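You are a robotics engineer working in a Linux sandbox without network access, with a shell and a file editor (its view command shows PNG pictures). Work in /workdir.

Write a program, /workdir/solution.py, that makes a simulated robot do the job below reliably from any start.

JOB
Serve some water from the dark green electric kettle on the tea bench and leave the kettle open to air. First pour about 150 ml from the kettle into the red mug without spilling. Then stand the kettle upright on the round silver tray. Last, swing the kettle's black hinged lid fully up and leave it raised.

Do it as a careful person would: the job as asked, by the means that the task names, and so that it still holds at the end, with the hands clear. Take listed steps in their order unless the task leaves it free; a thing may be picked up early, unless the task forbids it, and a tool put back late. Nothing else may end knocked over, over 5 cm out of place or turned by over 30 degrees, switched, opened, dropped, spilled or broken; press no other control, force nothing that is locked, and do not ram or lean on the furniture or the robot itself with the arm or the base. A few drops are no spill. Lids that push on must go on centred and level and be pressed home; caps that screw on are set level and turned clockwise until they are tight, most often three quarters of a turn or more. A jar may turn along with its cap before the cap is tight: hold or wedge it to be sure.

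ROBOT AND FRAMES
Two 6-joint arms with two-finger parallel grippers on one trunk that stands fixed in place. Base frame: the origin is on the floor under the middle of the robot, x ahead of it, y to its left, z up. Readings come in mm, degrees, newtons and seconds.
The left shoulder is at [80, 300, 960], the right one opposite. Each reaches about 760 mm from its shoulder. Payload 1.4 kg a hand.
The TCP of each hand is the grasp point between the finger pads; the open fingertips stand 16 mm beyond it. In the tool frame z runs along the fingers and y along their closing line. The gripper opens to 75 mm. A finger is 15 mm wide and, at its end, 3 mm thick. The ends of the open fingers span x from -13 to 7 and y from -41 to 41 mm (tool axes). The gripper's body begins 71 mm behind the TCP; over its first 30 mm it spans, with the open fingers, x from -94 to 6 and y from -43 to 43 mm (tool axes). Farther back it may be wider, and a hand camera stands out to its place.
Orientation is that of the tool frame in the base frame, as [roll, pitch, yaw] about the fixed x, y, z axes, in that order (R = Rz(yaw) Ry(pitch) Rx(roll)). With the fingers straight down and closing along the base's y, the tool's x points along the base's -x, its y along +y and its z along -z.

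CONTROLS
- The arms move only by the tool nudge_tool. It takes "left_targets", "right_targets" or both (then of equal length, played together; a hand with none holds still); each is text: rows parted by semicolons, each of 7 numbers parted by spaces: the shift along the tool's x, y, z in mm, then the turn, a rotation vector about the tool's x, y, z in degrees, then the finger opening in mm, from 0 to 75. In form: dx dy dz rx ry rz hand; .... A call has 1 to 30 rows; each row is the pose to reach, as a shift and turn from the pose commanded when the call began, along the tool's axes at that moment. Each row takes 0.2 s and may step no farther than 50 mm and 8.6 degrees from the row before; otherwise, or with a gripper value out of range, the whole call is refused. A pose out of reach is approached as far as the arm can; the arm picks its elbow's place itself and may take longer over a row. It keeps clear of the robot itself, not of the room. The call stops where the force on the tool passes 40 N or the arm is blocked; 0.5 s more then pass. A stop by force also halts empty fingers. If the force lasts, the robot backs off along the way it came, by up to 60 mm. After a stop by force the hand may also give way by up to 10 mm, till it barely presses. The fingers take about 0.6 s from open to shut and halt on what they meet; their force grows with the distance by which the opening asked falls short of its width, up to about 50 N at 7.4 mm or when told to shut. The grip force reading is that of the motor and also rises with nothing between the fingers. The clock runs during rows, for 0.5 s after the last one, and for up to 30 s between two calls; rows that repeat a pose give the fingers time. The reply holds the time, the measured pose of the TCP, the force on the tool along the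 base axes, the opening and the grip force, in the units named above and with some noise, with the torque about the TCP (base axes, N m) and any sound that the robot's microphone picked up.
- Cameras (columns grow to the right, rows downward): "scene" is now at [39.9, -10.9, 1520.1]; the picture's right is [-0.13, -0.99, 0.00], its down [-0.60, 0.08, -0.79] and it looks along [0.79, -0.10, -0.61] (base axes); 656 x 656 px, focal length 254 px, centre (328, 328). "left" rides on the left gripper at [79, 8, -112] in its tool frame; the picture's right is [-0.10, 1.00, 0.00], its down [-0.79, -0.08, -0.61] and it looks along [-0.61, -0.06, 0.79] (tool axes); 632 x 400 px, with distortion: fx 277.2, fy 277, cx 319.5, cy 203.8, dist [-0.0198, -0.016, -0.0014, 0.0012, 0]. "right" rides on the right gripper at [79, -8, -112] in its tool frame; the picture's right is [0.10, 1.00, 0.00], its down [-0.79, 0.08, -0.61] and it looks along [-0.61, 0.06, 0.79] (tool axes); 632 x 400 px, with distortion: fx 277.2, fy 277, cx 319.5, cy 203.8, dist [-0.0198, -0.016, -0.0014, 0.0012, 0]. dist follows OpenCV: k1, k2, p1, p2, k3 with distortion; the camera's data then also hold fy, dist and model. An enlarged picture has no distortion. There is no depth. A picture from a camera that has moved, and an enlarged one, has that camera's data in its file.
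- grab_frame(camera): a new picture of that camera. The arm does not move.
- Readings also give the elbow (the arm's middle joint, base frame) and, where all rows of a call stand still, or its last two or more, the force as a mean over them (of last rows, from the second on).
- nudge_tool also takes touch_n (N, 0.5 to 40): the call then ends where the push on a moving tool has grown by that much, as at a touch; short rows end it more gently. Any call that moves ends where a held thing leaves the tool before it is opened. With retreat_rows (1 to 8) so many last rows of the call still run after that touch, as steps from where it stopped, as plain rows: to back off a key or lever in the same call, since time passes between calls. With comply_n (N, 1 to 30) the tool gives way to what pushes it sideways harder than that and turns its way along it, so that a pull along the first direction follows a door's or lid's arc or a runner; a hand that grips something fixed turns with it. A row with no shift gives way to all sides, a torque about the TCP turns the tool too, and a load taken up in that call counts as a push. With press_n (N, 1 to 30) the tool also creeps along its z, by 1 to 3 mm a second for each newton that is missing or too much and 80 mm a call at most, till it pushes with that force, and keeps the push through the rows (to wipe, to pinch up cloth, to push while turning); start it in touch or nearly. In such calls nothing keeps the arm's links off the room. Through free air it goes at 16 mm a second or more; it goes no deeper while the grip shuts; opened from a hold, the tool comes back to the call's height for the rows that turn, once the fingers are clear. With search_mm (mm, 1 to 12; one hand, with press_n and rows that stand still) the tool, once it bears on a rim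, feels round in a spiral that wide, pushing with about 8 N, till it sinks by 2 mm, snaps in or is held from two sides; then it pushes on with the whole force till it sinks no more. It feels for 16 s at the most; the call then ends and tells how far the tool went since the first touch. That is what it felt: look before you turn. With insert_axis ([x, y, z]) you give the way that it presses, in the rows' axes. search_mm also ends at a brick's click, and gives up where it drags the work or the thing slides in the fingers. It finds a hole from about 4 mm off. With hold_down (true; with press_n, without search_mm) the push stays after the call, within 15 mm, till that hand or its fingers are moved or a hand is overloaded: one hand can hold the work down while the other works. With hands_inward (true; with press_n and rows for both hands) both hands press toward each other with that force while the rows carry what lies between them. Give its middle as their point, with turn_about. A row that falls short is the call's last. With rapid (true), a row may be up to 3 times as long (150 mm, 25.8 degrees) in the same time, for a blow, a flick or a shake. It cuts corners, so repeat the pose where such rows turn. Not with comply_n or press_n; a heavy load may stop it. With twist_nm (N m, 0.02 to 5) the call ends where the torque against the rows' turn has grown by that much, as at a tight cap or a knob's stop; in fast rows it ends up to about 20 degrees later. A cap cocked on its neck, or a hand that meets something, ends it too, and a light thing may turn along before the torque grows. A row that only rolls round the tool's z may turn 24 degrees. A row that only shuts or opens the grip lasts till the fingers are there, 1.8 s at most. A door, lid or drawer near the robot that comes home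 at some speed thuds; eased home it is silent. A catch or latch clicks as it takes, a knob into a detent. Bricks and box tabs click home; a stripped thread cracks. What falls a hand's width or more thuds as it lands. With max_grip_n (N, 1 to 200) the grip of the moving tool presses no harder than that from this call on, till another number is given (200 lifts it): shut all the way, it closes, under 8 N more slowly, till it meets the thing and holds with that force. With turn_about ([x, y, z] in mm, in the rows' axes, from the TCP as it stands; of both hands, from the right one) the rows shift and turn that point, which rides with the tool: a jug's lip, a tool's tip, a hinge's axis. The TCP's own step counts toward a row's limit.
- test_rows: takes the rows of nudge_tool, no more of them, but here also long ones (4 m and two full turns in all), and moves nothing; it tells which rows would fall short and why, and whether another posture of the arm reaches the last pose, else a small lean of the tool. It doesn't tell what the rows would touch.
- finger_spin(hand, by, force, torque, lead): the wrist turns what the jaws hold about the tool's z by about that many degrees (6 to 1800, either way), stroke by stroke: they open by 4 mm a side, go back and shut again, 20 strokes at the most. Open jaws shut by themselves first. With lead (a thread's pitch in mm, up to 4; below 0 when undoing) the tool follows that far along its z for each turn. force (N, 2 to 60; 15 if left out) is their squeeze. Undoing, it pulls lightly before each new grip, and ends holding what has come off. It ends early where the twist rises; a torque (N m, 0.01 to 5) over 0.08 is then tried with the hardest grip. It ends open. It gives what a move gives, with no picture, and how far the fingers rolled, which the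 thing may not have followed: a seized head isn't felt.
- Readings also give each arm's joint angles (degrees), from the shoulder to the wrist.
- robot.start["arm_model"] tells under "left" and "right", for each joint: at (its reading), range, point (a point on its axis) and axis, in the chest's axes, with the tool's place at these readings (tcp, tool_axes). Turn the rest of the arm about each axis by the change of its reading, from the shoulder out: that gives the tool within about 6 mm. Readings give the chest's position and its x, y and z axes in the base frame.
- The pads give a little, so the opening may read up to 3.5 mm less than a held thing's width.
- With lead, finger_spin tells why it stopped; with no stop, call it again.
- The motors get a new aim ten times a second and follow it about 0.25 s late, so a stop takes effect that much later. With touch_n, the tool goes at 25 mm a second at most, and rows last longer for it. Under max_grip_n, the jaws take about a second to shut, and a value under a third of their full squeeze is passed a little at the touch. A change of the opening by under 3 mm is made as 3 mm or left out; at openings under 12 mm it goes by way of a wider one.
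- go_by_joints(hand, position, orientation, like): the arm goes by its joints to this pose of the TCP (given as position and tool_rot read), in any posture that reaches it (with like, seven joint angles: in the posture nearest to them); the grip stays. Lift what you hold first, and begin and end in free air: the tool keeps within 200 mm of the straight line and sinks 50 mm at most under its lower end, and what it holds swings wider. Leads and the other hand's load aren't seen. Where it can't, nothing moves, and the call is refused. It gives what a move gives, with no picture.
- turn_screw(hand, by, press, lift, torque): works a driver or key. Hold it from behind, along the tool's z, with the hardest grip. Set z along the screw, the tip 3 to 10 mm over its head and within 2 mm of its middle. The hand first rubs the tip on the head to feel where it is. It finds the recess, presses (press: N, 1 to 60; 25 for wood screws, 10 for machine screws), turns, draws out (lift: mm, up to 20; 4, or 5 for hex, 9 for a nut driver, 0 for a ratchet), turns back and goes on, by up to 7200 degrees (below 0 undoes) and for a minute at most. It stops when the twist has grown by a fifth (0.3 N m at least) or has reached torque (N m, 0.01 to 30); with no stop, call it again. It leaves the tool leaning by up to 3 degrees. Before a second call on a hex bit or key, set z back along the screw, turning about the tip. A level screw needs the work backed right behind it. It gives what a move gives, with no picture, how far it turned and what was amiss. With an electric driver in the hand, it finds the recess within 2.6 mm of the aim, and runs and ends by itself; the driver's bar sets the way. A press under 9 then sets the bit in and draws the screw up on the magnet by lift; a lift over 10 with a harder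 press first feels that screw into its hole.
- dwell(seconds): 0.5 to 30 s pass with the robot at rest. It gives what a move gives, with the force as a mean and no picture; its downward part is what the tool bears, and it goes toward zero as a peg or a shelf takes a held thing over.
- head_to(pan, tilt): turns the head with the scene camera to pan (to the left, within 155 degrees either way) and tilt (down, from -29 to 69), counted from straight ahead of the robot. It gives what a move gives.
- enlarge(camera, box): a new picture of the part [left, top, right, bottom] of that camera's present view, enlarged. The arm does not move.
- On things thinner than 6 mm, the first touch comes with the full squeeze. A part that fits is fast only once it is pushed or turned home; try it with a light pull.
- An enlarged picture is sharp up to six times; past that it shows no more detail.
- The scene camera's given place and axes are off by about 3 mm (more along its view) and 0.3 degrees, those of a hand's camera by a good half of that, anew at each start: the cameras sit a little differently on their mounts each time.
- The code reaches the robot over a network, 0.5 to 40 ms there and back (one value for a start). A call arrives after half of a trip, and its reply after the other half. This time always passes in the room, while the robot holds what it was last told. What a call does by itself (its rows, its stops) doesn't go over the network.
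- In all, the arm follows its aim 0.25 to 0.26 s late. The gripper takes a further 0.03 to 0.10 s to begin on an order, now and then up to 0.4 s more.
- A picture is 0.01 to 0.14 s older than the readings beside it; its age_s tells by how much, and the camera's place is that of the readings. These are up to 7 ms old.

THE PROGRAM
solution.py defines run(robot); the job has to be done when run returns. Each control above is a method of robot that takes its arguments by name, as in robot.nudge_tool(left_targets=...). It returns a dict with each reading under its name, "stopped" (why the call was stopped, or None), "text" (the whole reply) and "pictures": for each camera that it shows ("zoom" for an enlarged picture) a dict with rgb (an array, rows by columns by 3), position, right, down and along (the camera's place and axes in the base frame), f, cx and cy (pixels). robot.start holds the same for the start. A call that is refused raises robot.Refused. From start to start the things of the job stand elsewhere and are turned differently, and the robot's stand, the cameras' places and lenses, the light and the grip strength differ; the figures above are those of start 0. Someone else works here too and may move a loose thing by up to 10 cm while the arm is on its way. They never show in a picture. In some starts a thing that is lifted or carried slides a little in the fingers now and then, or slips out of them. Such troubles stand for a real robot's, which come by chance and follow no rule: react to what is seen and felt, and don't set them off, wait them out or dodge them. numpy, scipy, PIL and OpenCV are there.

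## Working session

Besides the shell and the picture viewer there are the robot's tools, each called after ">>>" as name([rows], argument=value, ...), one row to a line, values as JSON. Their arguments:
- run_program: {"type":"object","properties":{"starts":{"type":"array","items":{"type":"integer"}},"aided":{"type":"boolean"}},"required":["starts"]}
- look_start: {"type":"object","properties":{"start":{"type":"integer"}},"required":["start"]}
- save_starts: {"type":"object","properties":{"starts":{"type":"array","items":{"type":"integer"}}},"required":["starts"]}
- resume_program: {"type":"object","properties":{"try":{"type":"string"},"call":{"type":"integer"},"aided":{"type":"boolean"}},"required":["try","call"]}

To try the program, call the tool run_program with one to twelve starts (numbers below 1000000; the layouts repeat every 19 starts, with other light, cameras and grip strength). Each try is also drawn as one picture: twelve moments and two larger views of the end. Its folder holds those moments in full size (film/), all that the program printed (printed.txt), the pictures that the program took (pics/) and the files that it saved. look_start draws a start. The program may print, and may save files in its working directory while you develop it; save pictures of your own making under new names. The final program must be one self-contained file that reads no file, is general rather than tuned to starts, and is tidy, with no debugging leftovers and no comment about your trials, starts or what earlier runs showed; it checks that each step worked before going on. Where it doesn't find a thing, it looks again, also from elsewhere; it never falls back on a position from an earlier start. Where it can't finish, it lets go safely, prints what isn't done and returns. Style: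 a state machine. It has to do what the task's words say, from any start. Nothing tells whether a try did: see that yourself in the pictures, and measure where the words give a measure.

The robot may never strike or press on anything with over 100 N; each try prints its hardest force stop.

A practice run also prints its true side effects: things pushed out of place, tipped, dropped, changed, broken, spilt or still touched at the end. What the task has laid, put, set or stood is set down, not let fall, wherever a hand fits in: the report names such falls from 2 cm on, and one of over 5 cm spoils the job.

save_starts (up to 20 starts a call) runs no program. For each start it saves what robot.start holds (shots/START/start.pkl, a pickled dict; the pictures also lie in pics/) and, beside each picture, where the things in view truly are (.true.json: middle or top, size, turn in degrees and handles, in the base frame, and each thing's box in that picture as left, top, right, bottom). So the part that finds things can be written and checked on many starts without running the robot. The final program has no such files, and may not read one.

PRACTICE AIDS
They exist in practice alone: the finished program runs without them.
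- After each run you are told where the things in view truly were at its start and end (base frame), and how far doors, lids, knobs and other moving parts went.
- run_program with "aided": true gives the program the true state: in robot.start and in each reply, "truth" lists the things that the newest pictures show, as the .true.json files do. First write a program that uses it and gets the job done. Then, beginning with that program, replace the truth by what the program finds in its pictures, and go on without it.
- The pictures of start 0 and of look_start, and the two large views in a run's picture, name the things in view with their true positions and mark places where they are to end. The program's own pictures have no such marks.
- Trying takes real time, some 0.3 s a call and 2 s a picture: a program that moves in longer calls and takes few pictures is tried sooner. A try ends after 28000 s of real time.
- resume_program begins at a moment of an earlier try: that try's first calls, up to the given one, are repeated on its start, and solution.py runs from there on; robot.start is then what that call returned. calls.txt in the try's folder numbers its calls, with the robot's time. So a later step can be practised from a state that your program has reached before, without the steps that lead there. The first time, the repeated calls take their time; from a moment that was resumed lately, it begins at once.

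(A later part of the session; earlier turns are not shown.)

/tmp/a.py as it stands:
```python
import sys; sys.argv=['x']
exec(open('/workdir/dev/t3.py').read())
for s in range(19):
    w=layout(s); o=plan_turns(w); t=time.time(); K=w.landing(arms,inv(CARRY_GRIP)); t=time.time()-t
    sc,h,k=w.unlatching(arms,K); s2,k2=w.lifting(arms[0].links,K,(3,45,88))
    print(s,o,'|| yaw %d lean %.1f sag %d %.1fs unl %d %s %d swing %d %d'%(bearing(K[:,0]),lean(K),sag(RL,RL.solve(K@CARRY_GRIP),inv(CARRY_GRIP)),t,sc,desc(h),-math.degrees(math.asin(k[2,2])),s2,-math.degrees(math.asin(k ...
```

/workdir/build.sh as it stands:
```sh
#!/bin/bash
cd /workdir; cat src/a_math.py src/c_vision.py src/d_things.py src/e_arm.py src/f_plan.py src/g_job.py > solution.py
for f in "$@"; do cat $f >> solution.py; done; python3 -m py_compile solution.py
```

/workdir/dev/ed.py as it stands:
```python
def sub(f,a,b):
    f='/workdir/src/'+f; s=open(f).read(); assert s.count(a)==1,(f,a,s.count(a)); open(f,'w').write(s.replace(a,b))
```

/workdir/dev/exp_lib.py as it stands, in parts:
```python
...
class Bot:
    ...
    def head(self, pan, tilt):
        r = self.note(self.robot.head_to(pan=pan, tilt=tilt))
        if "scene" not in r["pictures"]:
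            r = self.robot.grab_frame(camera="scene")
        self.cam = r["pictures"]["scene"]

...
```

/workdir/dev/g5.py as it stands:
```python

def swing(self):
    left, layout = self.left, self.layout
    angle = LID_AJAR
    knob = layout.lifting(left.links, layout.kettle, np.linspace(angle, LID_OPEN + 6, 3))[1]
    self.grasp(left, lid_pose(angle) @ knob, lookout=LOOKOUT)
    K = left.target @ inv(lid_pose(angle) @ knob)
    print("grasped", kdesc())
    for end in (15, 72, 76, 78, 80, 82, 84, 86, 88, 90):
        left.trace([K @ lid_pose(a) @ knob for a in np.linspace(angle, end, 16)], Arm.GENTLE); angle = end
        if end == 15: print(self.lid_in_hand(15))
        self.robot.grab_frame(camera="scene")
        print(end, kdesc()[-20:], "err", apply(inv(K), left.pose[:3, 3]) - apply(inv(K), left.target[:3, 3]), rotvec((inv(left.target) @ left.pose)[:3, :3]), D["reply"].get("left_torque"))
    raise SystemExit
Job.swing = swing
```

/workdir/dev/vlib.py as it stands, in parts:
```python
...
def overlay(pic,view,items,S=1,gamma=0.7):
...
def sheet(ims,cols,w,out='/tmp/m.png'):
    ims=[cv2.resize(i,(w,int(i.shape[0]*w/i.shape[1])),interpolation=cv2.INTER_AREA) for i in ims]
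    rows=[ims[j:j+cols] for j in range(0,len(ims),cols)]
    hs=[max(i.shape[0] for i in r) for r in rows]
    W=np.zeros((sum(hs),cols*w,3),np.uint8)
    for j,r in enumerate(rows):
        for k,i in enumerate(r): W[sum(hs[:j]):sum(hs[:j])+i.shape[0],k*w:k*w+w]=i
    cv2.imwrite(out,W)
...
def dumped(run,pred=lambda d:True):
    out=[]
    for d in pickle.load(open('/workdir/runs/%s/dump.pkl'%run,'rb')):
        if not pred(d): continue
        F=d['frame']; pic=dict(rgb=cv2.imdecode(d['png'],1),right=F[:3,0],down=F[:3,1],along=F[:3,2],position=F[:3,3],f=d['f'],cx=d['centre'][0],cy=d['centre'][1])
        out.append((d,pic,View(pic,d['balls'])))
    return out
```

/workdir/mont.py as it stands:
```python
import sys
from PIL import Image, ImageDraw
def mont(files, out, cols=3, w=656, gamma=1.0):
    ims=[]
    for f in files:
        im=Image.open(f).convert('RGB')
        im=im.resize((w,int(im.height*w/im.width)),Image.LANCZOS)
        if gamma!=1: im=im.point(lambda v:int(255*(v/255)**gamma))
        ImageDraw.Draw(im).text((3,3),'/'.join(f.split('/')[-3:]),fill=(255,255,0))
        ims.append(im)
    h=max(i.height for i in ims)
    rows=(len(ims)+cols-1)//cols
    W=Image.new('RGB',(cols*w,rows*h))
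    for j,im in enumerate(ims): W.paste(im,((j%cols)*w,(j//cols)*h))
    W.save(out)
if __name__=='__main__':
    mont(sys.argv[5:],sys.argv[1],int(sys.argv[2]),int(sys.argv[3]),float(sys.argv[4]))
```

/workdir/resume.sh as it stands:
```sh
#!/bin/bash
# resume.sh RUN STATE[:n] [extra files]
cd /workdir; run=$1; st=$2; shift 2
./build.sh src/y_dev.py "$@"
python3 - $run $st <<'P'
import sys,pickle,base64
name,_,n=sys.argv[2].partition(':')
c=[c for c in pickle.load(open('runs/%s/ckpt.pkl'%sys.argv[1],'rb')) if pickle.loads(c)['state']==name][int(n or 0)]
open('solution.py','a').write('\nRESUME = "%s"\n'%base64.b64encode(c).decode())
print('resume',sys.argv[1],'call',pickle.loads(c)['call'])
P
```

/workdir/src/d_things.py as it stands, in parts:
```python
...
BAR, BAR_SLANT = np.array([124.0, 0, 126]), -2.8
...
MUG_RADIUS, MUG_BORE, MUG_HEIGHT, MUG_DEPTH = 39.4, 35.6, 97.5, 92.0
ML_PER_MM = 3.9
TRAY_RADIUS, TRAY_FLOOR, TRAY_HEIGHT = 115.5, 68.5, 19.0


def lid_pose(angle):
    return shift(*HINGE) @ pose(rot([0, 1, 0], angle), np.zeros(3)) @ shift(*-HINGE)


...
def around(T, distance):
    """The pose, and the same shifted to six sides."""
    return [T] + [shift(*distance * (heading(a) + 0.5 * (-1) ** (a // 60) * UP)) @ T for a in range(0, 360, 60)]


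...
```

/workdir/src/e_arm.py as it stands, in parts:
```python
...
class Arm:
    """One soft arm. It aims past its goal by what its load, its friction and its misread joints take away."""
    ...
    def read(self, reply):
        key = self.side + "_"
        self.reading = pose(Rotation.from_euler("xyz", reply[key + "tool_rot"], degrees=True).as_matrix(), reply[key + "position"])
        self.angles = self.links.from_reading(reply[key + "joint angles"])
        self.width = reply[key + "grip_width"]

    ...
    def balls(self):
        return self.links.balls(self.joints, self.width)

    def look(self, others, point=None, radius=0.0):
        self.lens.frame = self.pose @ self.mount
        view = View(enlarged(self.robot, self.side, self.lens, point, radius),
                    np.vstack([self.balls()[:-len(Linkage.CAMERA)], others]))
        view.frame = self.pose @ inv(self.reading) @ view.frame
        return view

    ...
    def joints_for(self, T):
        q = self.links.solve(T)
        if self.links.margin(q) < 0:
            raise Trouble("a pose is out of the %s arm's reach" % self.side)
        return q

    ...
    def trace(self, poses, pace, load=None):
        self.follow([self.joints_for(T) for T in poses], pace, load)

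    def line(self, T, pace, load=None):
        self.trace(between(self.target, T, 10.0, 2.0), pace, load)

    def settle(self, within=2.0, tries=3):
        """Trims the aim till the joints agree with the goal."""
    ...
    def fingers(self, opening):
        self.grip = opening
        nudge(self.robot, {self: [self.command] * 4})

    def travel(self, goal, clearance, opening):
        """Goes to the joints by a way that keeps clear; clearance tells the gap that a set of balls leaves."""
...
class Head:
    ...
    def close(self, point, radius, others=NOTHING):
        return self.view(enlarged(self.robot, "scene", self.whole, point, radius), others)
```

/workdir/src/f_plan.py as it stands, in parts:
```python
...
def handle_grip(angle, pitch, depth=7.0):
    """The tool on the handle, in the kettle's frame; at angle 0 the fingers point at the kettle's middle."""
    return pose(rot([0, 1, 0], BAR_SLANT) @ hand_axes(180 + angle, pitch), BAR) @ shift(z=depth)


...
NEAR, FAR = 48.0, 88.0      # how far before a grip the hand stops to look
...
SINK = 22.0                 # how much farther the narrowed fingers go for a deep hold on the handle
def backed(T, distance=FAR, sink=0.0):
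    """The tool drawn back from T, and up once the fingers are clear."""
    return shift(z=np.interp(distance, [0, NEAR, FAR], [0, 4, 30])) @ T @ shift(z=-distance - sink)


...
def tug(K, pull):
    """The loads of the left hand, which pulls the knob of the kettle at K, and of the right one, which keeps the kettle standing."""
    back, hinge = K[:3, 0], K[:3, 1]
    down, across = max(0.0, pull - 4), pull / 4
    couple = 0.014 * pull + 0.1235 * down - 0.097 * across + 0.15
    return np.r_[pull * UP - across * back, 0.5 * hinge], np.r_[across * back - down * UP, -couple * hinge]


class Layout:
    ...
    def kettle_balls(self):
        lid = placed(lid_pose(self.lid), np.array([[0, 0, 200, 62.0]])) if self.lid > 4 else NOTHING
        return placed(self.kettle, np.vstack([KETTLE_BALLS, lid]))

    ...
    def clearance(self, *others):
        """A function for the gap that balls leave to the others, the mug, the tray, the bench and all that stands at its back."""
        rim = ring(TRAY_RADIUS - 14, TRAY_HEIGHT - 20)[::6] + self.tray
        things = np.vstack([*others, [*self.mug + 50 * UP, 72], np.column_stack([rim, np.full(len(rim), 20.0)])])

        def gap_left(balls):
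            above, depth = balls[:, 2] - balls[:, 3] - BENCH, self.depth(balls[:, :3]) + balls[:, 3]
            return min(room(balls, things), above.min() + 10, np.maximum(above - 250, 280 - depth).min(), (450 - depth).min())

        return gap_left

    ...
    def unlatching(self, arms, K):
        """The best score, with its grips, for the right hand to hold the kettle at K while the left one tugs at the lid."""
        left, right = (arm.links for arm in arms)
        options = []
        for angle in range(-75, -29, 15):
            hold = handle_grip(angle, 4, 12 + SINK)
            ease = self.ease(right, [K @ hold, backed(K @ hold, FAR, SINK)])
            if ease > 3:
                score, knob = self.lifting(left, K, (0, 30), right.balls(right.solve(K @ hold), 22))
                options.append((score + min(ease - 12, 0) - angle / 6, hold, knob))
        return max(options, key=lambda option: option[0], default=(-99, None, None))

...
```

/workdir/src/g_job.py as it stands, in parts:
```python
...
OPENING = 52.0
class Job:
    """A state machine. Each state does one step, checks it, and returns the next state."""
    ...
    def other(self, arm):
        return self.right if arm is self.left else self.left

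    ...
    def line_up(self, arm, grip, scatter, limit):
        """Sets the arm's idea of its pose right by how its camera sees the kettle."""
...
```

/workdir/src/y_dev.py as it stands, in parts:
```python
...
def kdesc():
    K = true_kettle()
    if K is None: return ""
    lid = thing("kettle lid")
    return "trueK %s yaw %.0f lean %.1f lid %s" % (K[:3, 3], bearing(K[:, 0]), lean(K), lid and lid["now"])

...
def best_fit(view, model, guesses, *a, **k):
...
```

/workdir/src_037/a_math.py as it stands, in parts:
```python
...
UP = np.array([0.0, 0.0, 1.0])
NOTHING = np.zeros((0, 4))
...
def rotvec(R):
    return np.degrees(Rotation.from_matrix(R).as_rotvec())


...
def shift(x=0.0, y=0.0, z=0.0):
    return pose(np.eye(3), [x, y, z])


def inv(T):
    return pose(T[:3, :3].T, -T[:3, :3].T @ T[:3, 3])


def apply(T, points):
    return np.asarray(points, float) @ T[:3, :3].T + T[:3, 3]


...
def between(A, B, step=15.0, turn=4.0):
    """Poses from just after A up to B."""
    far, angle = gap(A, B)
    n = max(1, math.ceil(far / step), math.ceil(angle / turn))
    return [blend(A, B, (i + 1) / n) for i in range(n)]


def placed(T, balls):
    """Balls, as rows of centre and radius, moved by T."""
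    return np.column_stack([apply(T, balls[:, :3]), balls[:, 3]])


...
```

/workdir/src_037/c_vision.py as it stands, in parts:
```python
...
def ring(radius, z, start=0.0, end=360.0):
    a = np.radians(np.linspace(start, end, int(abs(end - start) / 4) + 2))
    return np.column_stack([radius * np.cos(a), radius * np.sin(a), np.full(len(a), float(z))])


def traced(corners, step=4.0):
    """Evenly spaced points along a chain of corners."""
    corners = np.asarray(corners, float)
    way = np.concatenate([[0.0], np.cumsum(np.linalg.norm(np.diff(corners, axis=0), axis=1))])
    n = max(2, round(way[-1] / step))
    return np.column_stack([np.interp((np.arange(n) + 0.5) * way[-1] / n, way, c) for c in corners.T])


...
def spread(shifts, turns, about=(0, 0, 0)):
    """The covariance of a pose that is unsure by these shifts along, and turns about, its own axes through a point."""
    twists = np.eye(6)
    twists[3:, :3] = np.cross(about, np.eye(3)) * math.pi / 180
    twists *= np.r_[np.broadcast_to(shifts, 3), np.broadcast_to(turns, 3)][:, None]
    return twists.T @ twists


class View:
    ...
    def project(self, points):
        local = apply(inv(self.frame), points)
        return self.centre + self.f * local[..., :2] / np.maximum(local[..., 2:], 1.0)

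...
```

```bash
cd /workdir && grep -E "^ 20[3-9]|^ 210" runs/038_start4/log.txt | sed -E 's/ +/ /g; s/\[ /[/g; s/load \[[^]]*\]//' | cut -c1-200; ls runs/038_start4/film runs/038_start4/pics | head -40; python3 mont.py /tmp/m.png 2 640 0.8 runs/038_start4/fit_203.jpg runs/038_start4/fit_213.jpg runs/038_start4/fit_216.jpg runs/038_start4/fit_223.jpg
```

```text
 203 296.4 fit line_up kettle 176/216 n3 [545.1 -57.6 926. ] moved 4/2.3 vs true [2.3 5.6 2.4] [0.8 -0.1 1.4]
 203 296.4 correct right bias [-4.1 1.4 -2.9 4.3 6.2 0.7]
 204 298.5 mv right pos [493.5 -171.7 1041.8] err [-2.9 -1.2 -5.5] dq [0.1 -0.1 0.9 0.1 -0.2 -0. ] lag 4 w 51.8  trueK [543.9 -63.4 923.9] yaw -118 lean 0.2 lid -0.0
 205 299.2 mv right pos [496.2 -170.8 1045.8] err [-0.2 -0.3 -1.5] dq [-0.2 -0.1 0.4 -0.1 0.6 -0. ] lag 3 w 51.8  trueK [543.9 -63.4 923.9] yaw -118 lean 0.2 lid -0.0
 206 300.7 fingers 31.0 right pos [496.4 -170. 1045.7] err [0. 0.5 -1.6] dq [-0.2 -0.1 0.4 -0.1 0.9 -0.1] lag 4 w 30.8  trueK [540.3 -67.8 924. ] yaw -116 lean 0.1 lid -0.0
 207 302.2 mv right pos [515.6 -174.1 1040.9] err [-2. 1.9 -4.6] dq [0.2 -0.1 0.6 0.4 0.7 -0.1] lag 7 w 31.0  trueK [544. -71. 923.9] yaw -111 lean 0.1 lid -0.0
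 208 302.9 mv right pos [516.4 -174.9 1041.3] err [-1.2 1.1 -4.2] dq [0.1 -0. 0.4 0.5 0.6 -0.1] lag 10 w 31.0  trueK [544.1 -71.5 924. ] yaw -110 lean 0.1 lid -0.0
 209 304.4 fingers 0.0 right pos [516.4 -176.7 1040.1] err [-1.2 -0.7 -5.4] dq [-0. 0.1 0.2 1.1 0.5 -1.1] lag 11 w 22.9  trueK [551. -68. 926.7] yaw -114 lean 2.3 lid -0.0
 210 305.2 mv right pos [516.5 -175.9 1039.9] err [0.1 0.8 -0.1] dq [0. 0. 0.1 -0.2 0.5 -0.8] lag 1 w 22.9  trueK [549.9 -67.2 926.4] yaw -113 lean 2.1 lid -0.0
runs/038_start4/film:
00_0s.png
01_24s.png
02_60s.png
03_87s.png
04_126s.png
05_156s.png
06_220s.png
07_278s.png
08_367s.png
09_373s.png
10_377s.png
11_378s.png

runs/038_start4/pics:
231_zoom.json
231_zoom.png
236_zoom.json
236_zoom.png
239_zoom.json
239_zoom.png
250_zoom.json
250_zoom.png
253_zoom.json
253_zoom.png
261_zoom.json
261_zoom.png
274_scene.json
274_scene.png
275_zoom.json
275_zoom.png
276_zoom.json
276_zoom.png
277_zoom.json
277_zoom.png
280_zoom.json
280_zoom.png
283_zoom.json
283_zoom.png
292_zoom.json
```

View /tmp/m.png

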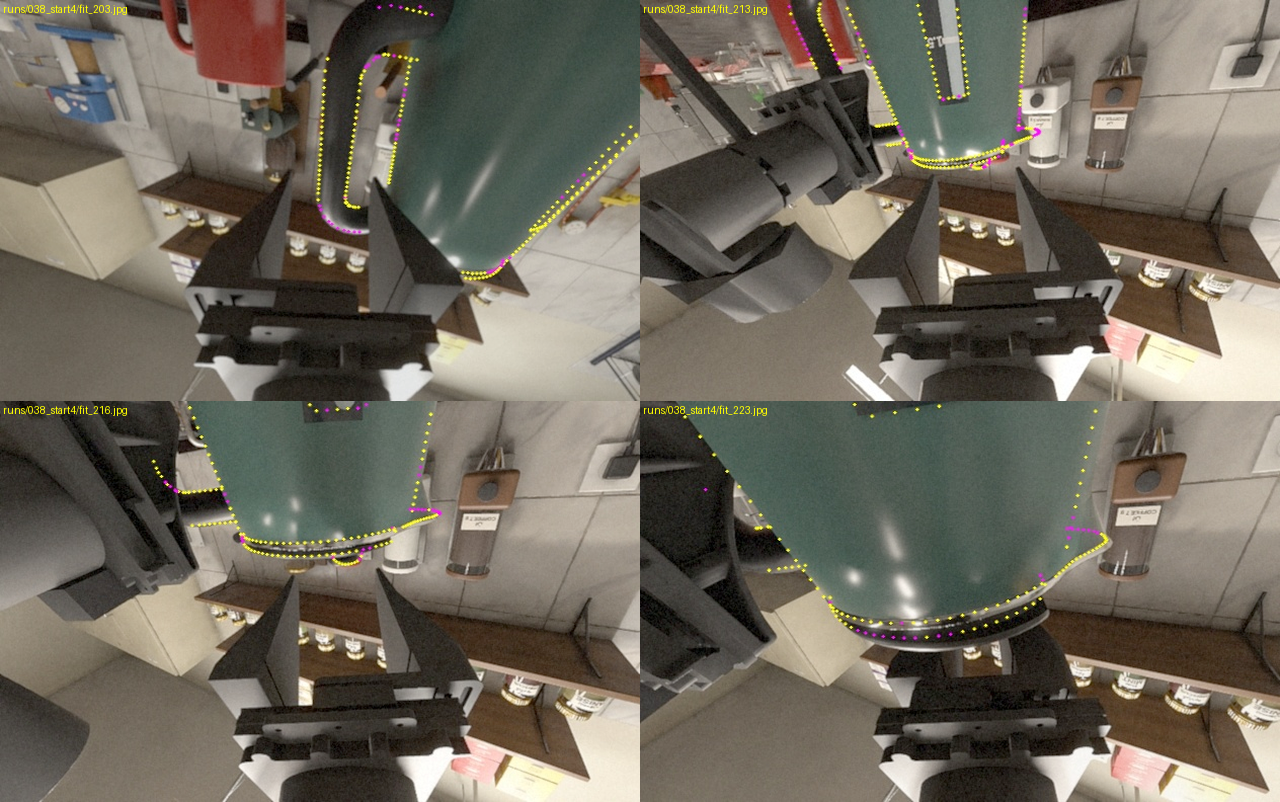

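```bash
cd /workdir && cat > dev/g6.py <<'E'

def unlatch(self):
    arm, layout, K = self.right, self.layout, self.layout.kettle
    grip = layout.unlatching(self.arms, K)[1]; sink = SINK
    T = K @ grip
    far, near = backed(T, FAR, sink), backed(T, NEAR, sink)
    arm.travel(arm.joints_for(far), layout.clearance(layout.kettle_balls(), self.other(arm).balls()), OPENING)
    def peek(tag):
        seen = best_fit(arm.look(NOTHING), kettle_model, around(K, 5), spread(5, 1.6, BAR))
        h = self.head.close(apply(K, BAR), 90); cv2.imwrite("head_%s.png" % tag, np.asarray(h.rgb)[:, :, ::-1])
        if seen is not None: print(tag, "bar in tool", apply(inv(arm.pose) @ seen, BAR), rotvec((inv(arm.pose) @ seen @ grip)[:3, :3]), "believed", apply(inv(arm.pose) @ K, BAR), kdesc())
    self.line_up(arm, grip, 15, 45)
    arm.trace(between(arm.target, far) + between(far, near), Arm.GENTLE)
    self.line_up(arm, grip, 5, 15)
    peek("near")
    arm.line(backed(T, 0, sink), Arm.GENTLE)
    peek("in")
    arm.settle()
    peek("settled")
    arm.fingers(31.0)
    peek("31")
    arm.line(T, Arm.GENTLE)
    peek("sunk")
    arm.fingers(0.0)
    peek("shut")
    raise SystemExit
Job.unlatch = unlatch
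E
./resume.sh 036_start4 unlatch dev/g6.py
```

```text
resume 036_start4 call 196
```

>>> resume_program(try="036_start4", call=196, aided=true)

```text
start 4: the program ran to its end; ended at 306 s after 26 calls; force stops 0; side effects: kettle is still touched; picture: runs/039_start4/film.png
truly, at the start (base frame, mm): kettle middle [502.0, 183.0, 1018.0], turned 91.0 degrees; mug middle [565.0, -303.0, 969.0], turned -91.0 degrees; serving tray top [550.0, -60.0, 922.0], turned 0.0 degrees; kettle lid middle [501.0, 155.0, 1119.0], turned to -0.0 degrees (shut 0.0, open 82.0); saucer middle [670.0, 280.0, 928.0], turned -115.0 degrees; spoons drawer middle [528.0, 121.0, 764.0], slid to 0.0 (shut 0.0, open 336.0); tokens drawer middle [528.0, -330.0, 764.0], slid to 0.0 (shut 0.0, open 336.0); tea glass middle [660.0, -380.0, 966.0], turned 150.0 degrees; serving tray middle [550.0, -60.0, 930.0], turned 0.0 degrees
truly, at the end (base frame, mm): kettle middle [533.0, -92.0, 1022.0], turned -116.0 degrees; mug middle [565.0, -303.0, 969.0], turned -91.0 degrees; serving tray top [550.0, -64.0, 922.0], turned 1.0 degrees; kettle lid middle [546.0, -67.0, 1123.0], turned to -0.0 degrees (shut 0.0, open 82.0); kettle switch middle [436.0, -72.0, 946.0], turned to 0.0 degrees (shut 0.0, open 14.0); serving tray middle [550.0, -64.0, 930.0], turned 1.0 degrees; tea glass middle [660.0, -380.0, 966.0], turned 150.0 degrees; coffee pot middle [749.0, -139.0, 972.0], turned -80.0 degrees; coffee pot middle [748.0, -265.0, 978.0], turned -85.0 degrees; tokens drawer middle [528.0, -330.0, 764.0], slid to 0.0 (shut 0.0, open 336.0); steel jug middle [793.0, -406.0, 980.0], turned -160.0 degrees; spoons drawer middle [528.0, 121.0, 764.0], slid to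 0.0 (shut 0.0, open 336.0); sugar plunger middle [934.0, -100.0, 1138.0], slid to -0.0 (shut 0.0, open 12.0); tea plunger middle [934.0, -260.0, 1138.0], slid to -0.0 (shut 0.0, open 12.0)
truly, parts that move: kettle lid turns from 0 (shut) to 82 (open) degrees: -0 at the start, -0 to -0 on the way, -0 at the end; spoons drawer slides from 0 (shut) to 336 (open) mm: 0 at the start, 0 to 0 on the way, 0 at the end; tokens drawer slides from 0 (shut) to 336 (open) mm: 0 at the start, 0 to 0 on the way, 0 at the end; kettle switch turns from 0 (shut) to 14 (open) degrees: 0 at the start, 0 to 0 on the way, 0 at the end; sugar plunger slides from 0 (shut) to 12 (open) mm: -0 at the start, -0 to -0 on the way, -0 at the end; tea plunger slides from 0 (shut) to 12 (open) mm: -0 at the start, -0 to -0 on the way, -0 at the end
near bar in tool [ 6.1 -0.4 29.2] [ 0.1  0.8 -0.5] believed [ 6.6 -0.3 29.2] trueK [544.4 -63.1 924. ] yaw -119 lean 0.0 lid -0.0
in bar in tool [-7.6  1.8 -6.8] [-1.5 -1.4  2.2] believed [ -8.    1.6 -10.3] trueK [544.4 -63.1 924. ] yaw -119 lean 0.0 lid -0.0
settled bar in tool [ -1.1   1.  -15.3] [ 1.9  0.7 -1.7] believed [ -0.8  -0.7 -12.5] trueK [544.4 -63.1 924. ] yaw -119 lean 0.0 lid -0.0
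31 bar in tool [  1.5   1.9 -14.1] [0.8 0.  0. ] believed [  0.2  -0.3 -12.3] trueK [544.4 -63.1 924. ] yaw -119 lean 0.0 lid -0.0
sunk bar in tool [ -0.6   0.2 -33.1] [ 2.6 -0.  -0.1] believed [ -2.4  -1.3 -31.4] trueK [546.2 -64.9 924.1] yaw -116 lean 0.2 lid -0.0
shut bar in tool [ -1.6  -1.  -28.5] [ 0.4 -0.4  1.2] believed [ -2.6  -0.9 -31.4] trueK [546.1 -65.9 924. ] yaw -116 lean 0.1 lid -0.0
```

```bash
cd /workdir && grep -E "fit|correct" runs/039_start4/log.txt | head -5; grep -E "fit|correct" runs/038_start4/log.txt | head -4; python3 mont.py /tmp/m.png 2 800 0.7 runs/038_start4/fit_203.jpg runs/039_start4/fit_20[2-4].jpg runs/039_start4/head_settled.png runs/039_start4/head_shut.png
```

```text
 200 293.6   fit line_up kettle 210/271 n7  [547.9 -48.7 922.8] moved 11/5.0 vs true [11.5 10.4 -1.3] [0.2 0.  4.4]
 200 293.6   correct right bias [-3.3  1.8 -2.9  4.8  4.   2.2]
 204 297.4   fit line_up kettle 164/200 n4  [537.  -58.4 919.7] moved 9/1.2 vs true [-7.2  6.8 -2.5] [-0.7 -0.8 -1.1]
 204 297.4   correct right bias [-2.1  1.1 -2.6  6.4  2.5  2.4]
 205 297.4   fit peek kettle 165/201 n3  [545.3 -59.  923.1] moved 1/0.2 vs true [-0.2  4.4 -1.2] [-0.2  0.2 -0.6]
 200 293.5   fit line_up kettle 223/277 n3  [548.1 -48.4 922.2] moved 11/5.1 vs true [12.3 10.7 -1.9] [0.1 0.1 4.4]
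 200 293.5   correct right bias [-3.5  1.8 -2.9  4.9  4.3  2.1]
 203 296.4   fit line_up kettle 176/216 n3  [545.1 -57.6 926. ] moved 4/2.3 vs true [2.3 5.6 2.4] [ 0.8 -0.1  1.4]
 203 296.4   correct right bias [-4.1  1.4 -2.9  4.3  6.2  0.7]
```

View /tmp/m.png

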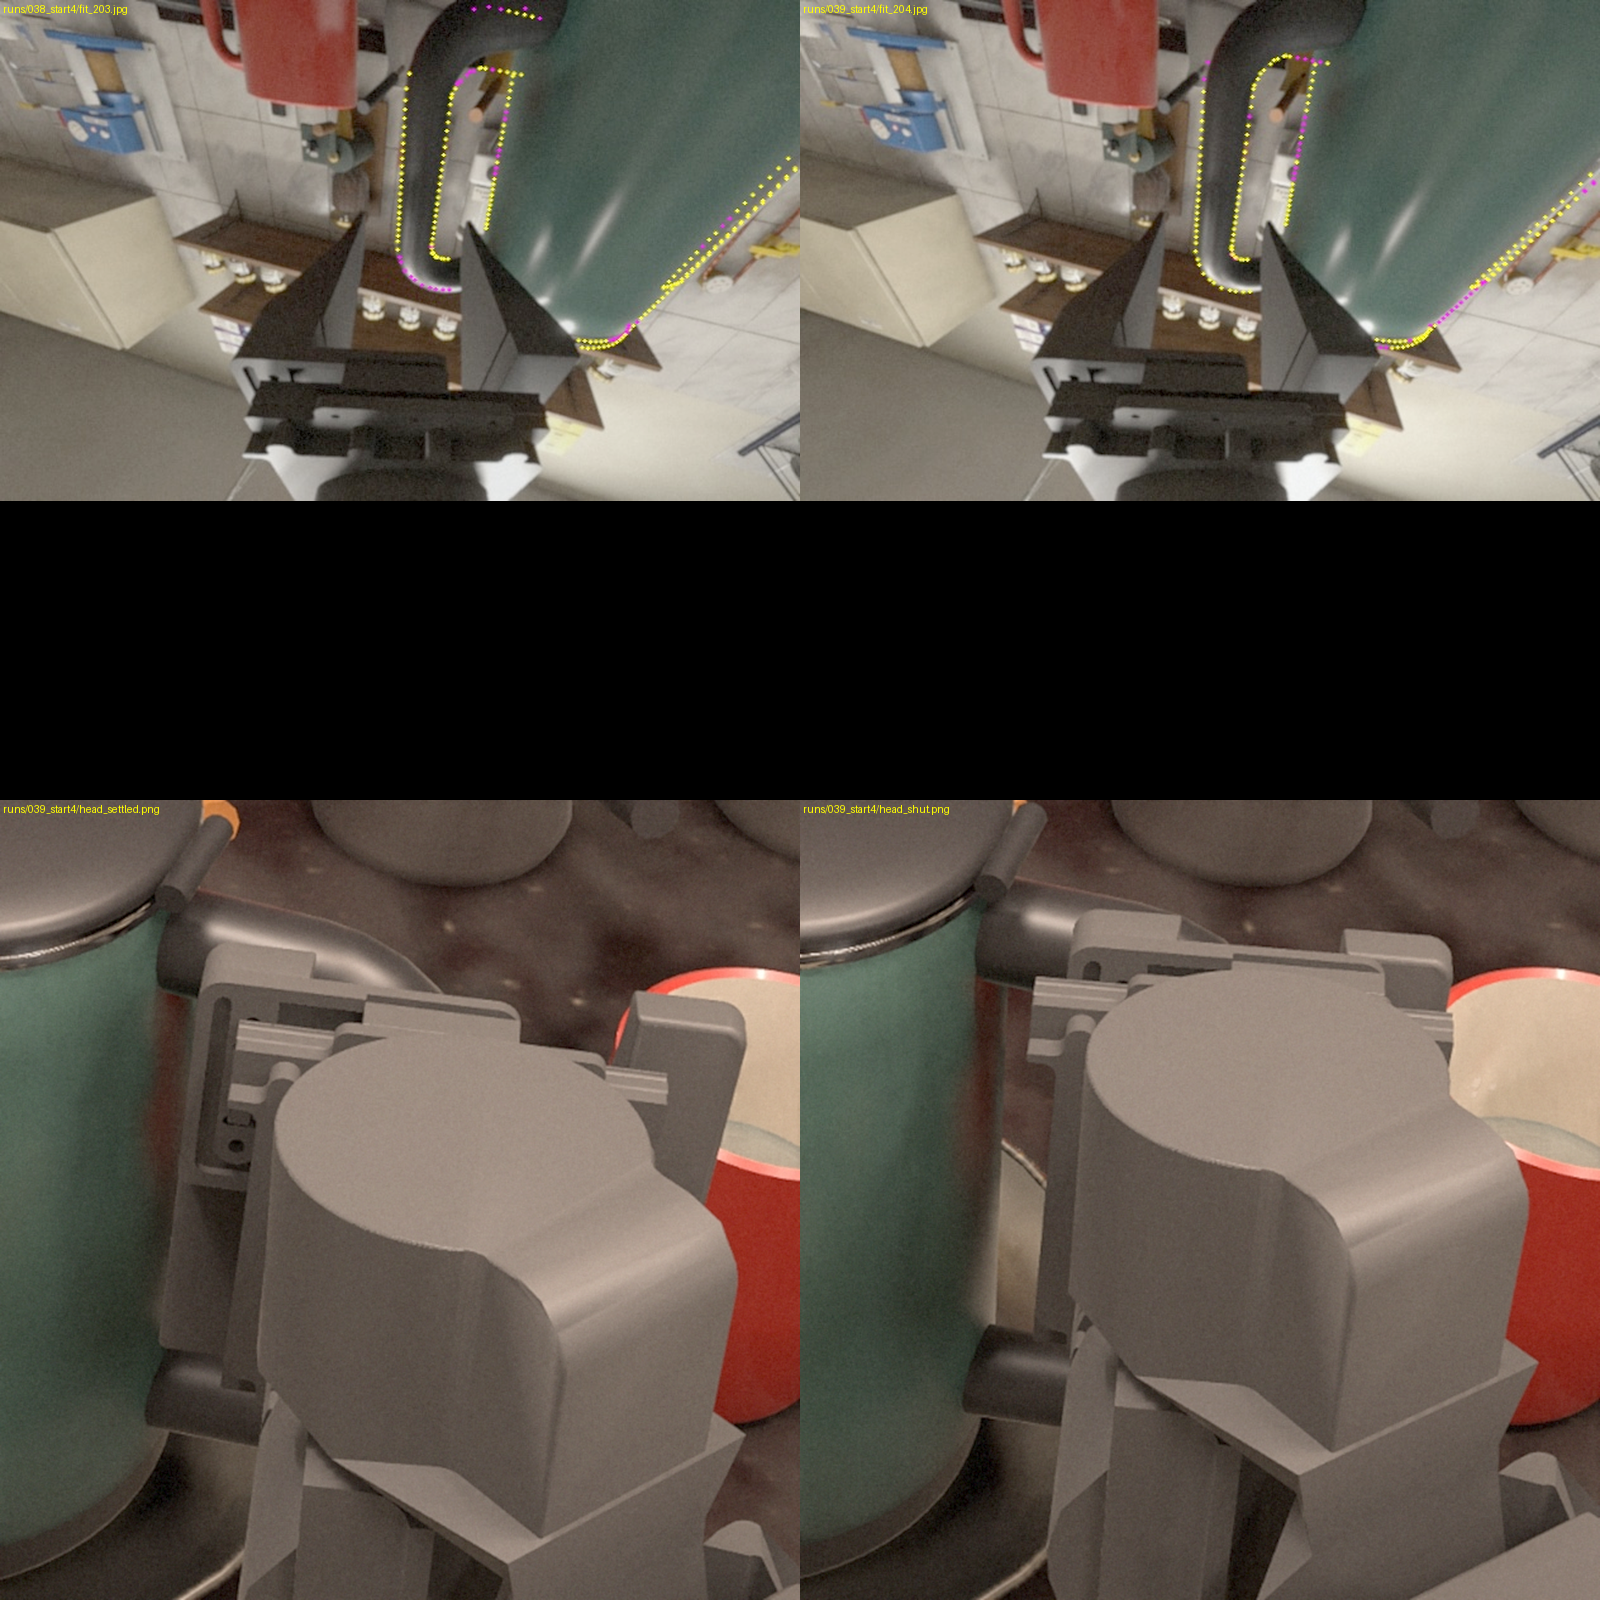

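```bash
cd /workdir && python3 - <<'E'
exec(open('/workdir/dev/ed.py').read())
f='f_plan.py'
sub(f,'handle_grip(angle, 4, 12 + SINK)','shift(z=-15) @ handle_grip(angle, 10, 12 + SINK)')
sub(f,'0.097 * across','0.112 * across')
sub(f,'''        rim = ring(TRAY_RADIUS - 14, TRAY_HEIGHT - 20)[::6] + self.tray
        things = np.vstack([*others, [*self.mug + 50 * UP, 72], np.column_stack([rim, np.full(len(rim), 20.0)])])
''','''        things = np.vstack([*others, placed(shift(*self.mug), MUG_BALLS), placed(shift(*self.tray), TRAY_BALLS)])
''')
f='d_things.py'
sub(f,'''ML_PER_MM = 3.9
TRAY_RADIUS, TRAY_FLOOR, TRAY_HEIGHT = 115.5, 68.5, 19.0
''','''MUG_BALLS = np.array([[0, 0, 62, 54], [0, 0, 28, 48]] + [[*point, 30] for point in ring(54, 50)[::8]])     # its handle may be anywhere
ML_PER_MM = 3.9
TRAY_RADIUS, TRAY_FLOOR, TRAY_HEIGHT = 115.5, 68.5, 19.0
TRAY_BALLS = np.array([[*point, 20] for point in ring(TRAY_RADIUS - 14, TRAY_HEIGHT - 20)[::6]])
''')
E
python3 /tmp/a.py | sed 's/.*||//' | awk '{print NR-1,$2,$6,$9,$10,$11,$13,$14}' | tr '\n' ';'; ./resume.sh 036_start18 unlatch dev/g5.py
```

```text
0 -125 91 29 (-75,11) 7 14 0;1 -119 92 29 (-75,11) 7 16 7;2 -125 93 29 (-75,11) 7 16 7;3 -119 102 29 (-75,11) 7 16 7;4 -119 92 29 (-75,11) 7 16 7;5 -115 92 29 (-75,11) 7 16 7;6 -110 94 29 (-75,11) 7 16 7;7 -125 103 27 (-75,11) 0 14 0;8 -119 84 21 (-45,12) 7 16 7;9 -105 90 29 (-75,11) 7 16 7;10 -125 97 27 (-75,11) 0 14 0;11 -125 89 29 (-75,11) 7 16 7;12 -130 94 27 (-75,11) 0 13 -4;13 -110 91 29 (-75,11) 7 16 7;14 -110 86 29 (-75,11) 7 16 7;15 -119 92 29 (-75,11) 7 16 7;16 -119 92 29 (-75,11) 7 16 7;17 -115 90 29 (-75,11) 7 16 7;18 -119 99 29 (-75,11) 7 16 7;resume 036_start18 call 166
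```

>>> resume_program(try="036_start18", call=166, aided=true)

```text
start 18: the program ran to its end; ended at 404 s after 117 calls; force stops 0; side effects: kettle lid is still touched; picture: runs/040_start18/film.png
truly, at the start (base frame, mm): kettle middle [539.0, 240.0, 1018.0], turned 164.0 degrees; mug middle [575.0, -323.0, 969.0], turned -8.0 degrees; serving tray top [597.0, -14.0, 922.0], turned 171.0 degrees; kettle lid middle [566.0, 231.0, 1119.0], turned to -0.0 degrees (shut 0.0, open 82.0); kettle switch middle [542.0, 339.0, 942.0], turned to -0.0 degrees (shut 0.0, open 14.0); tokens drawer middle [628.0, -330.0, 764.0], slid to 0.0 (shut 0.0, open 336.0); spoons drawer middle [628.0, 121.0, 764.0], slid to 0.0 (shut 0.0, open 336.0); serving tray middle [597.0, -14.0, 930.0], turned 171.0 degrees; saucer middle [770.0, 280.0, 928.0], turned -115.0 degrees
truly, at the end (base frame, mm): kettle middle [602.0, -49.0, 1024.0], turned -113.0 degrees; mug middle [575.0, -323.0, 969.0], turned -8.0 degrees; serving tray top [602.0, -24.0, 922.0], turned 171.0 degrees; kettle lid middle [588.0, -76.0, 1181.0], turned to 82.0 degrees (shut 0.0, open 82.0); kettle switch middle [506.0, -30.0, 945.0], turned to 0.0 degrees (shut 0.0, open 14.0); serving tray middle [602.0, -24.0, 930.0], turned 171.0 degrees; tea glass middle [760.0, -380.0, 966.0], turned 150.0 degrees; coffee pot middle [848.0, -265.0, 978.0], turned -85.0 degrees
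truly, parts that move: kettle lid turns from 0 (shut) to 82 (open) degrees: -0 at the start, -0 to 82 on the way, 82 at the end; kettle switch turns from 0 (shut) to 14 (open) degrees: -0 at the start, -0 to -0 on the way, 0 at the end; tokens drawer slides from 0 (shut) to 336 (open) mm: 0 at the start, 0 to 0 on the way, 0 at the end; spoons drawer slides from 0 (shut) to 336 (open) mm: 0 at the start, 0 to 0 on the way, 0 at the end; coffee plunger slides from 0 (shut) to 12 (open) mm: -0 at the start, -0 to -0 on the way, -0 at the end; sugar plunger slides from 0 (shut) to 12 (open) mm: -0 at the start, -0 to -0 on the way, -0 at the end
Trouble in unlatch: the kettle is not where it was
grasped trueK [620.3 -21.8 923.9] yaw -116 lean 0.1 lid 3.2
15
15 15 lean 0.2 lid 14.3 err [ 1.3 -0.4  1.4] [ 0.4 -0.5 -0.9] None
72 13 lean 1.0 lid 72.4 err [-4.  -2.4  9.6] [-0.8 -0.6  0. ] None
76 13 lean 0.8 lid 76.5 err [-4.  -1.8  8.2] [-0.4 -0.4  0.2] None
78 13 lean 0.8 lid 78.4 err [-4.7 -2.4  9.4] [-0.6 -0.4  0. ] None
80 13 lean 0.8 lid 80.6 err [-4.3 -1.6  8.7] [-0.3 -0.5  0.2] None
82 13 lean 1.1 lid 82.0 err [-3.7 -2.3  9.1] [-0.5 -0.2 -0.1] None
84 13 lean 2.0 lid 82.0 err [-2.9 -3.5 10.1] [-0.6 -0.3 -1.2] None
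86 13 lean 2.6 lid 82.0 err [-1.5 -4.  10.2] [-0.7 -0.5 -2.2] None
88 13 lean 3.4 lid 82.0 err [-0.7 -3.3 10.6] [-1.1 -0.3 -2.5] None
90 13 lean 3.4 lid 82.0 err [-2.4 -3.8 12.6] [-1.4 -0.4 -3.2] None
```

```bash
cd /workdir; ./lg 040_start18 "fingers|TUG|LID|==|fit line|fit lid" 210 | sed -E 's/w [0-9.]+ //' | head -40; grep -E "  mv left" runs/040_start18/log.txt | tail -14 | sed -E 's/ +/ /g; s/\[ /[/g; s/load \[[^]]*\]//' | cut -c1-190 | head -7
```

```text
 166 0.0 == unlatch trueK [597.6 -21. 923.9] yaw -116 lean 0.2 lid -0.0
 171 262.0 fit line_up kettle 222/263 n1 [595.9 -2.1 921.1] moved 11/4.6 vs true [8.3 15.1 -1.8] [-1.1 -0.5 4. ]
 176 266.5 fit line_up kettle 186/229 n1 [593.7 -16.1 920.1] moved 5/1.8 vs true [-9.1 8.3 -2.7] [0.6 -0.6 -2.1]
 181 272.2 fingers 31.0 right pos [554.2 -125.4 1031.6] err [0.9 0.8 0.8]  lag 2  trueK [598.3 -20.6 924. ] yaw -116 lean 0.0 lid -0.0
 184 276.0 fingers 0.0 right pos [574.7 -131.4 1026.4] err [0.2 -0.7 -0.3]  lag 5  trueK [605.9 -20. 925.1] yaw -117 lean 1.0 lid -0.0
 189 282.6 fit line_up kettle 152/220 n7 [602.6 -32.3 903.1] moved 28/8.3 vs true [-12.9 -8.3 -22.9] [-2.6 0.7 -7.2]
 194 288.2 fit line_up kettle 123/152 n1 [581.7 -3.2 937.5] moved 24/3.5 vs true [-20.3 13.5 11.2] [-2.7 0.5 -0.2]
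 194 288.2 == recover trueK [606.5 -20.3 925. ] yaw -117 lean 0.7 lid -0.0
 196 290.6 fingers 36.0 right pos [574.3 -129.7 1027. ] err [0.1 -0.1 0.2]  lag 0  trueK [607.3 -20.6 924. ] yaw -116 lean 0.0 lid -0.0
 200 303.2 == survey trueK [606.6 -21. 923.9] yaw -116 lean 0.2 lid -0.0
 205 304.3 == unlatch trueK [606.6 -21. 923.9] yaw -116 lean 0.2 lid -0.0
 209 310.7 fit line_up kettle 233/274 n1 [608.7 -8.3 922.4] moved 5/1.5 vs true [5.4 10. -2.1] [-0.6 0.2 1.5]
 212 313.6 fit line_up kettle 186/233 n7 [606.7 -13.7 920.1] moved 2/0.7 vs true [-1.1 7.2 -3.9] [0.7 -0. 0.4]
 215 318.2 fingers 31.0 right pos [564.8 -126. 1030.9] err [0.7 0.5 0.1]  lag 3  trueK [607.3 -20.6 924. ] yaw -116 lean 0.0 lid -0.0
 218 322.0 fingers 0.0 right pos [585.6 -130.3 1029.4] err [0.3 0.5 2.7]  lag 6  trueK [617.8 -20.1 925.4] yaw -115 lean 1.0 lid -0.0
 222 327.6 fit line_up kettle 159/217 n7 [589.8 -3.3 927.4] moved 20/2.9 vs true [-22.7 16. 3.1] [-1.4 -0.6 1. ]
 225 331.7 fit line_up kettle 130/156 n1 [612.4 -13.7 927.3] moved 8/2.0 vs true [-11.3 11.7 3.8] [0.8 -0.8 -2.7]
 230 337.5 fingers 0.0 left pos [615.7 -4.4 1146.9] err [-0.3 -3.4 5.2]  lag 16  trueK [617.6 -20. 925.1] yaw -115 lean 0.9 lid -0.0
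 232 344.2 TUG left pos [615.4 -5.1 1148.5] err [-0.3 -0.7 1.6]  lag 27  right pos [585.1 -129.9 1029. ] err [-0.5 0.4 -0.4] dq [0.1 0. 0.1 -0.1 -0.1 -0.2] lag 6 w 19.8 load [0. 0. 0.] trueK [617.9 -20. 
 233 344.2 fit lid_in_hand kettle 114/128 n1 [606. -17.3 932.7] moved 12/1.5 vs true [-11.6 3.8 8.6] [-0.5 -0.5 -0.6]
 233 344.2 LID seen 0 trueK [617.9 -20. 925.3] yaw -115 lean 0.9 lid 0.1
 234 350.1 TUG left pos [612.1 -14.5 1176.9] err [-3.6 -10.1 30. ]  lag 19  right pos [585.2 -129.5 1029.1] err [-0.4 0.8 -0.3] dq [0.2 0.1 0.2 -0.6 -0.2 -0.9] lag 6 w 19.8 load [0. 0. 0.] trueK [620.1 -
 237 355.3 fingers 36.0 left pos [612.3 -14.7 1173.2] err [-0.3 -0.7 -0.4]  lag 1  trueK [619.6 -20.8 924.8] yaw -116 lean 0.4 lid 2.9
 240 360.2 fingers 36.0 right pos [585. -128.6 1029.4] err [-0.2 0.9 0.3]  lag 1  trueK [620.2 -21.4 924.2] yaw -116 lean 0.2 lid 2.9
 245 373.2 == survey trueK [619.7 -21.7 923.9] yaw -115 lean 0.1 lid 2.9
 253 380.9 fit line_up kettle 208/282 n7 [606.3 -19.6 914.8] moved 16/1.7 vs true [-14.8 3.3 -8.4] [-1.1 -0.5 -1.7]
 256 384.9 fit line_up kettle 167/204 n3 [619.4 -13. 930.2] moved 7/1.2 vs true [-1.4 8.2 5.7] [0.7 0.2 0.5]
 261 390.8 fingers 0.0 left pos [627.4 -1.8 1149.4] err [1.5 0.6 2.3]  lag 12  trueK [620.3 -21.8 923.9] yaw -116 lean 0.1 lid 3.2
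 264 393.4 fit lid_in_hand kettle 135/157 n1 [616.7 -13.7 929.6] moved 6/1.0 vs true [-1.9 7.2 5.9] [-0.3 -0.1 0.3]
 264 393.4 LID seen 15 trueK [619.8 -21.2 924. ] yaw -115 lean 0.2 lid 14.3
 258 387.8 mv left pos [626.1 -4. 1151.6] err [0.2 -1.5 4.5] dq [-0.1 0.1 -0.5 -0.3 -0.1 -0.1] lag 7 w 52.1  trueK [620.2 -21.4 924.2] yaw -116 lean 0.2 lid 2.9
 259 388.5 mv left pos [625.6 -4.7 1150.8] err [-0.3 -2.2 3.6] dq [-0.2 0.1 -0.4 -0.3 -0. -0.1] lag 10 w 52.1  trueK [620.2 -21.4 924.2] yaw -116 lean 0.2 lid 2.9
 260 389.2 mv left pos [626.3 -3.4 1149.5] err [0.4 -0.9 2.4] dq [-0.1 0.1 -0.2 -0.4 0.1 0. ] lag 11 w 52.1  trueK [620.2 -21.4 924.2] yaw -116 lean 0.2 lid 2.8
 262 391.5 mv left pos [626.5 -3.1 1150.9] err [-0.9 -1.2 1.5] dq [-0.1 -0.1 0. -0.1 -0.1 -0.1] lag 2 w 22.0  trueK [620.3 -21.8 923.9] yaw -116 lean 0.1 lid 3.2
 263 393.4 mv left pos [623.5 -8.6 1165.5] err [-0.9 -1. 1.4] dq [0.1 -0.3 0.5 -0.6 -0.6 -0.8] lag 2 w 22.0  trueK [619.8 -21.2 924. ] yaw -115 lean 0.2 lid 14.3
 266 397.8 mv left pos [596.3 -58.9 1211.7] err [-0.5 4.7 9.5] dq [0.4 -1.2 0.7 -0.6 -0.8 0.5] lag 10 w 21.7  trueK [617.9 -17.5 925. ] yaw -113 lean 1.0 lid 72.4
 268 398.7 mv left pos [594.6 -63.9 1210.5] err [0.1 4.5 8.2] dq [0.4 -0.9 0.1 0.2 -0.8 0.5] lag 10 w 21.7  trueK [617.4 -18.1 924.7] yaw -113 lean 0.8 lid 76.5
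```

```bash
cd /workdir && python3 mont.py /tmp/m.png 2 800 0.7 runs/040_start18/fit_189.jpg runs/040_start18/fit_194.jpg runs/040_start18/fit_253.jpg runs/040_start18/fit_256.jpg
```

```text
(no output)
```

View /tmp/m.png

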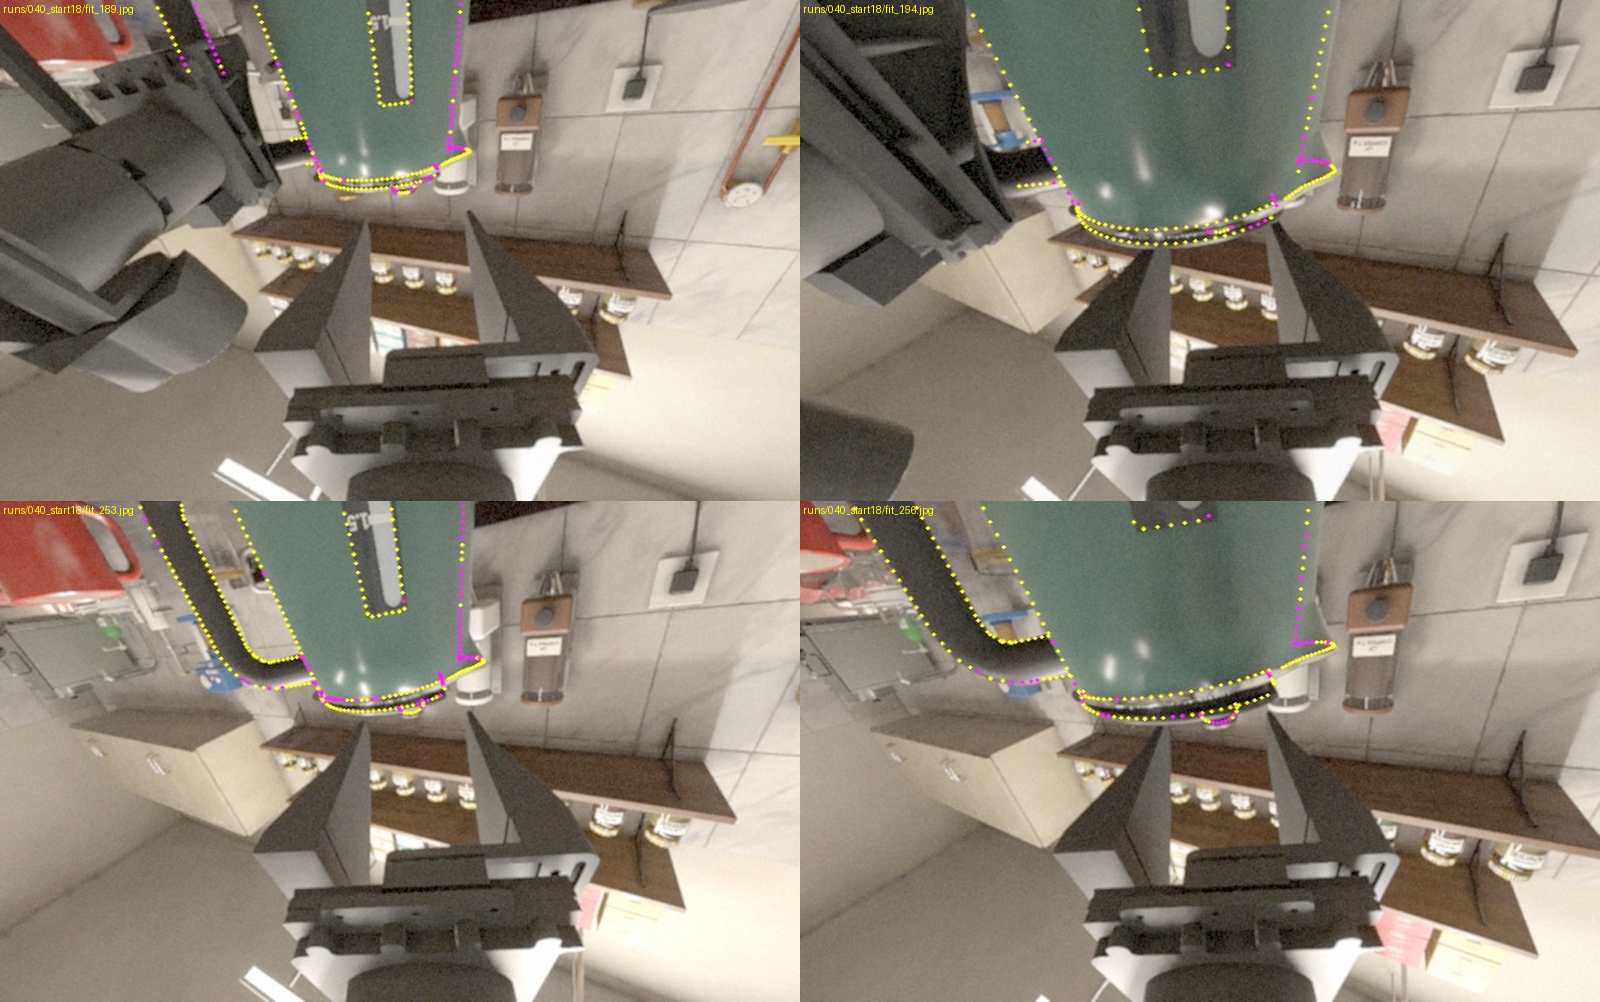

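```bash
cd /workdir && cat > /tmp/c.py <<'E'
exec(open('/workdir/dev/vlib.py').read())
ims=[]
for run,call in (('040_start18',256),('038_start4',244)):
    d,pic,v=dumped(run,lambda d:d['call']==call)[0]
    S=3
    im=overlay(pic,v,[],S,0.55)
    T=d['T']
    for P,col in ((ring(59.6,195.6),(0,255,0)),(apply(lid_pose(2.9),ring(60.5,199,-135,135)),(0,255,255)),(apply(lid_pose(2.9),ring(56.8,200.5,-135,135)),(255,0,255)),(traced(np.array([[-77.7,0,16.6],[-69.5,0,105],[-59.6,0,195.6]]),8),(0,0,255))):
        for u,w in (v.project(apply(T,P))+.5)*S-.5: cv2.circle(im,(int(u),int(w)),1,col,-1)
    H,W=im.shape[:2]; ims.append(im[:int(H*.52),int(W*.2):int(W*.75)]); print(im.shape)
sheet(ims,1,1400)
E
python3 /tmp/c.py
```

```text
(1188, 1896, 3)
(1188, 1896, 3)
```

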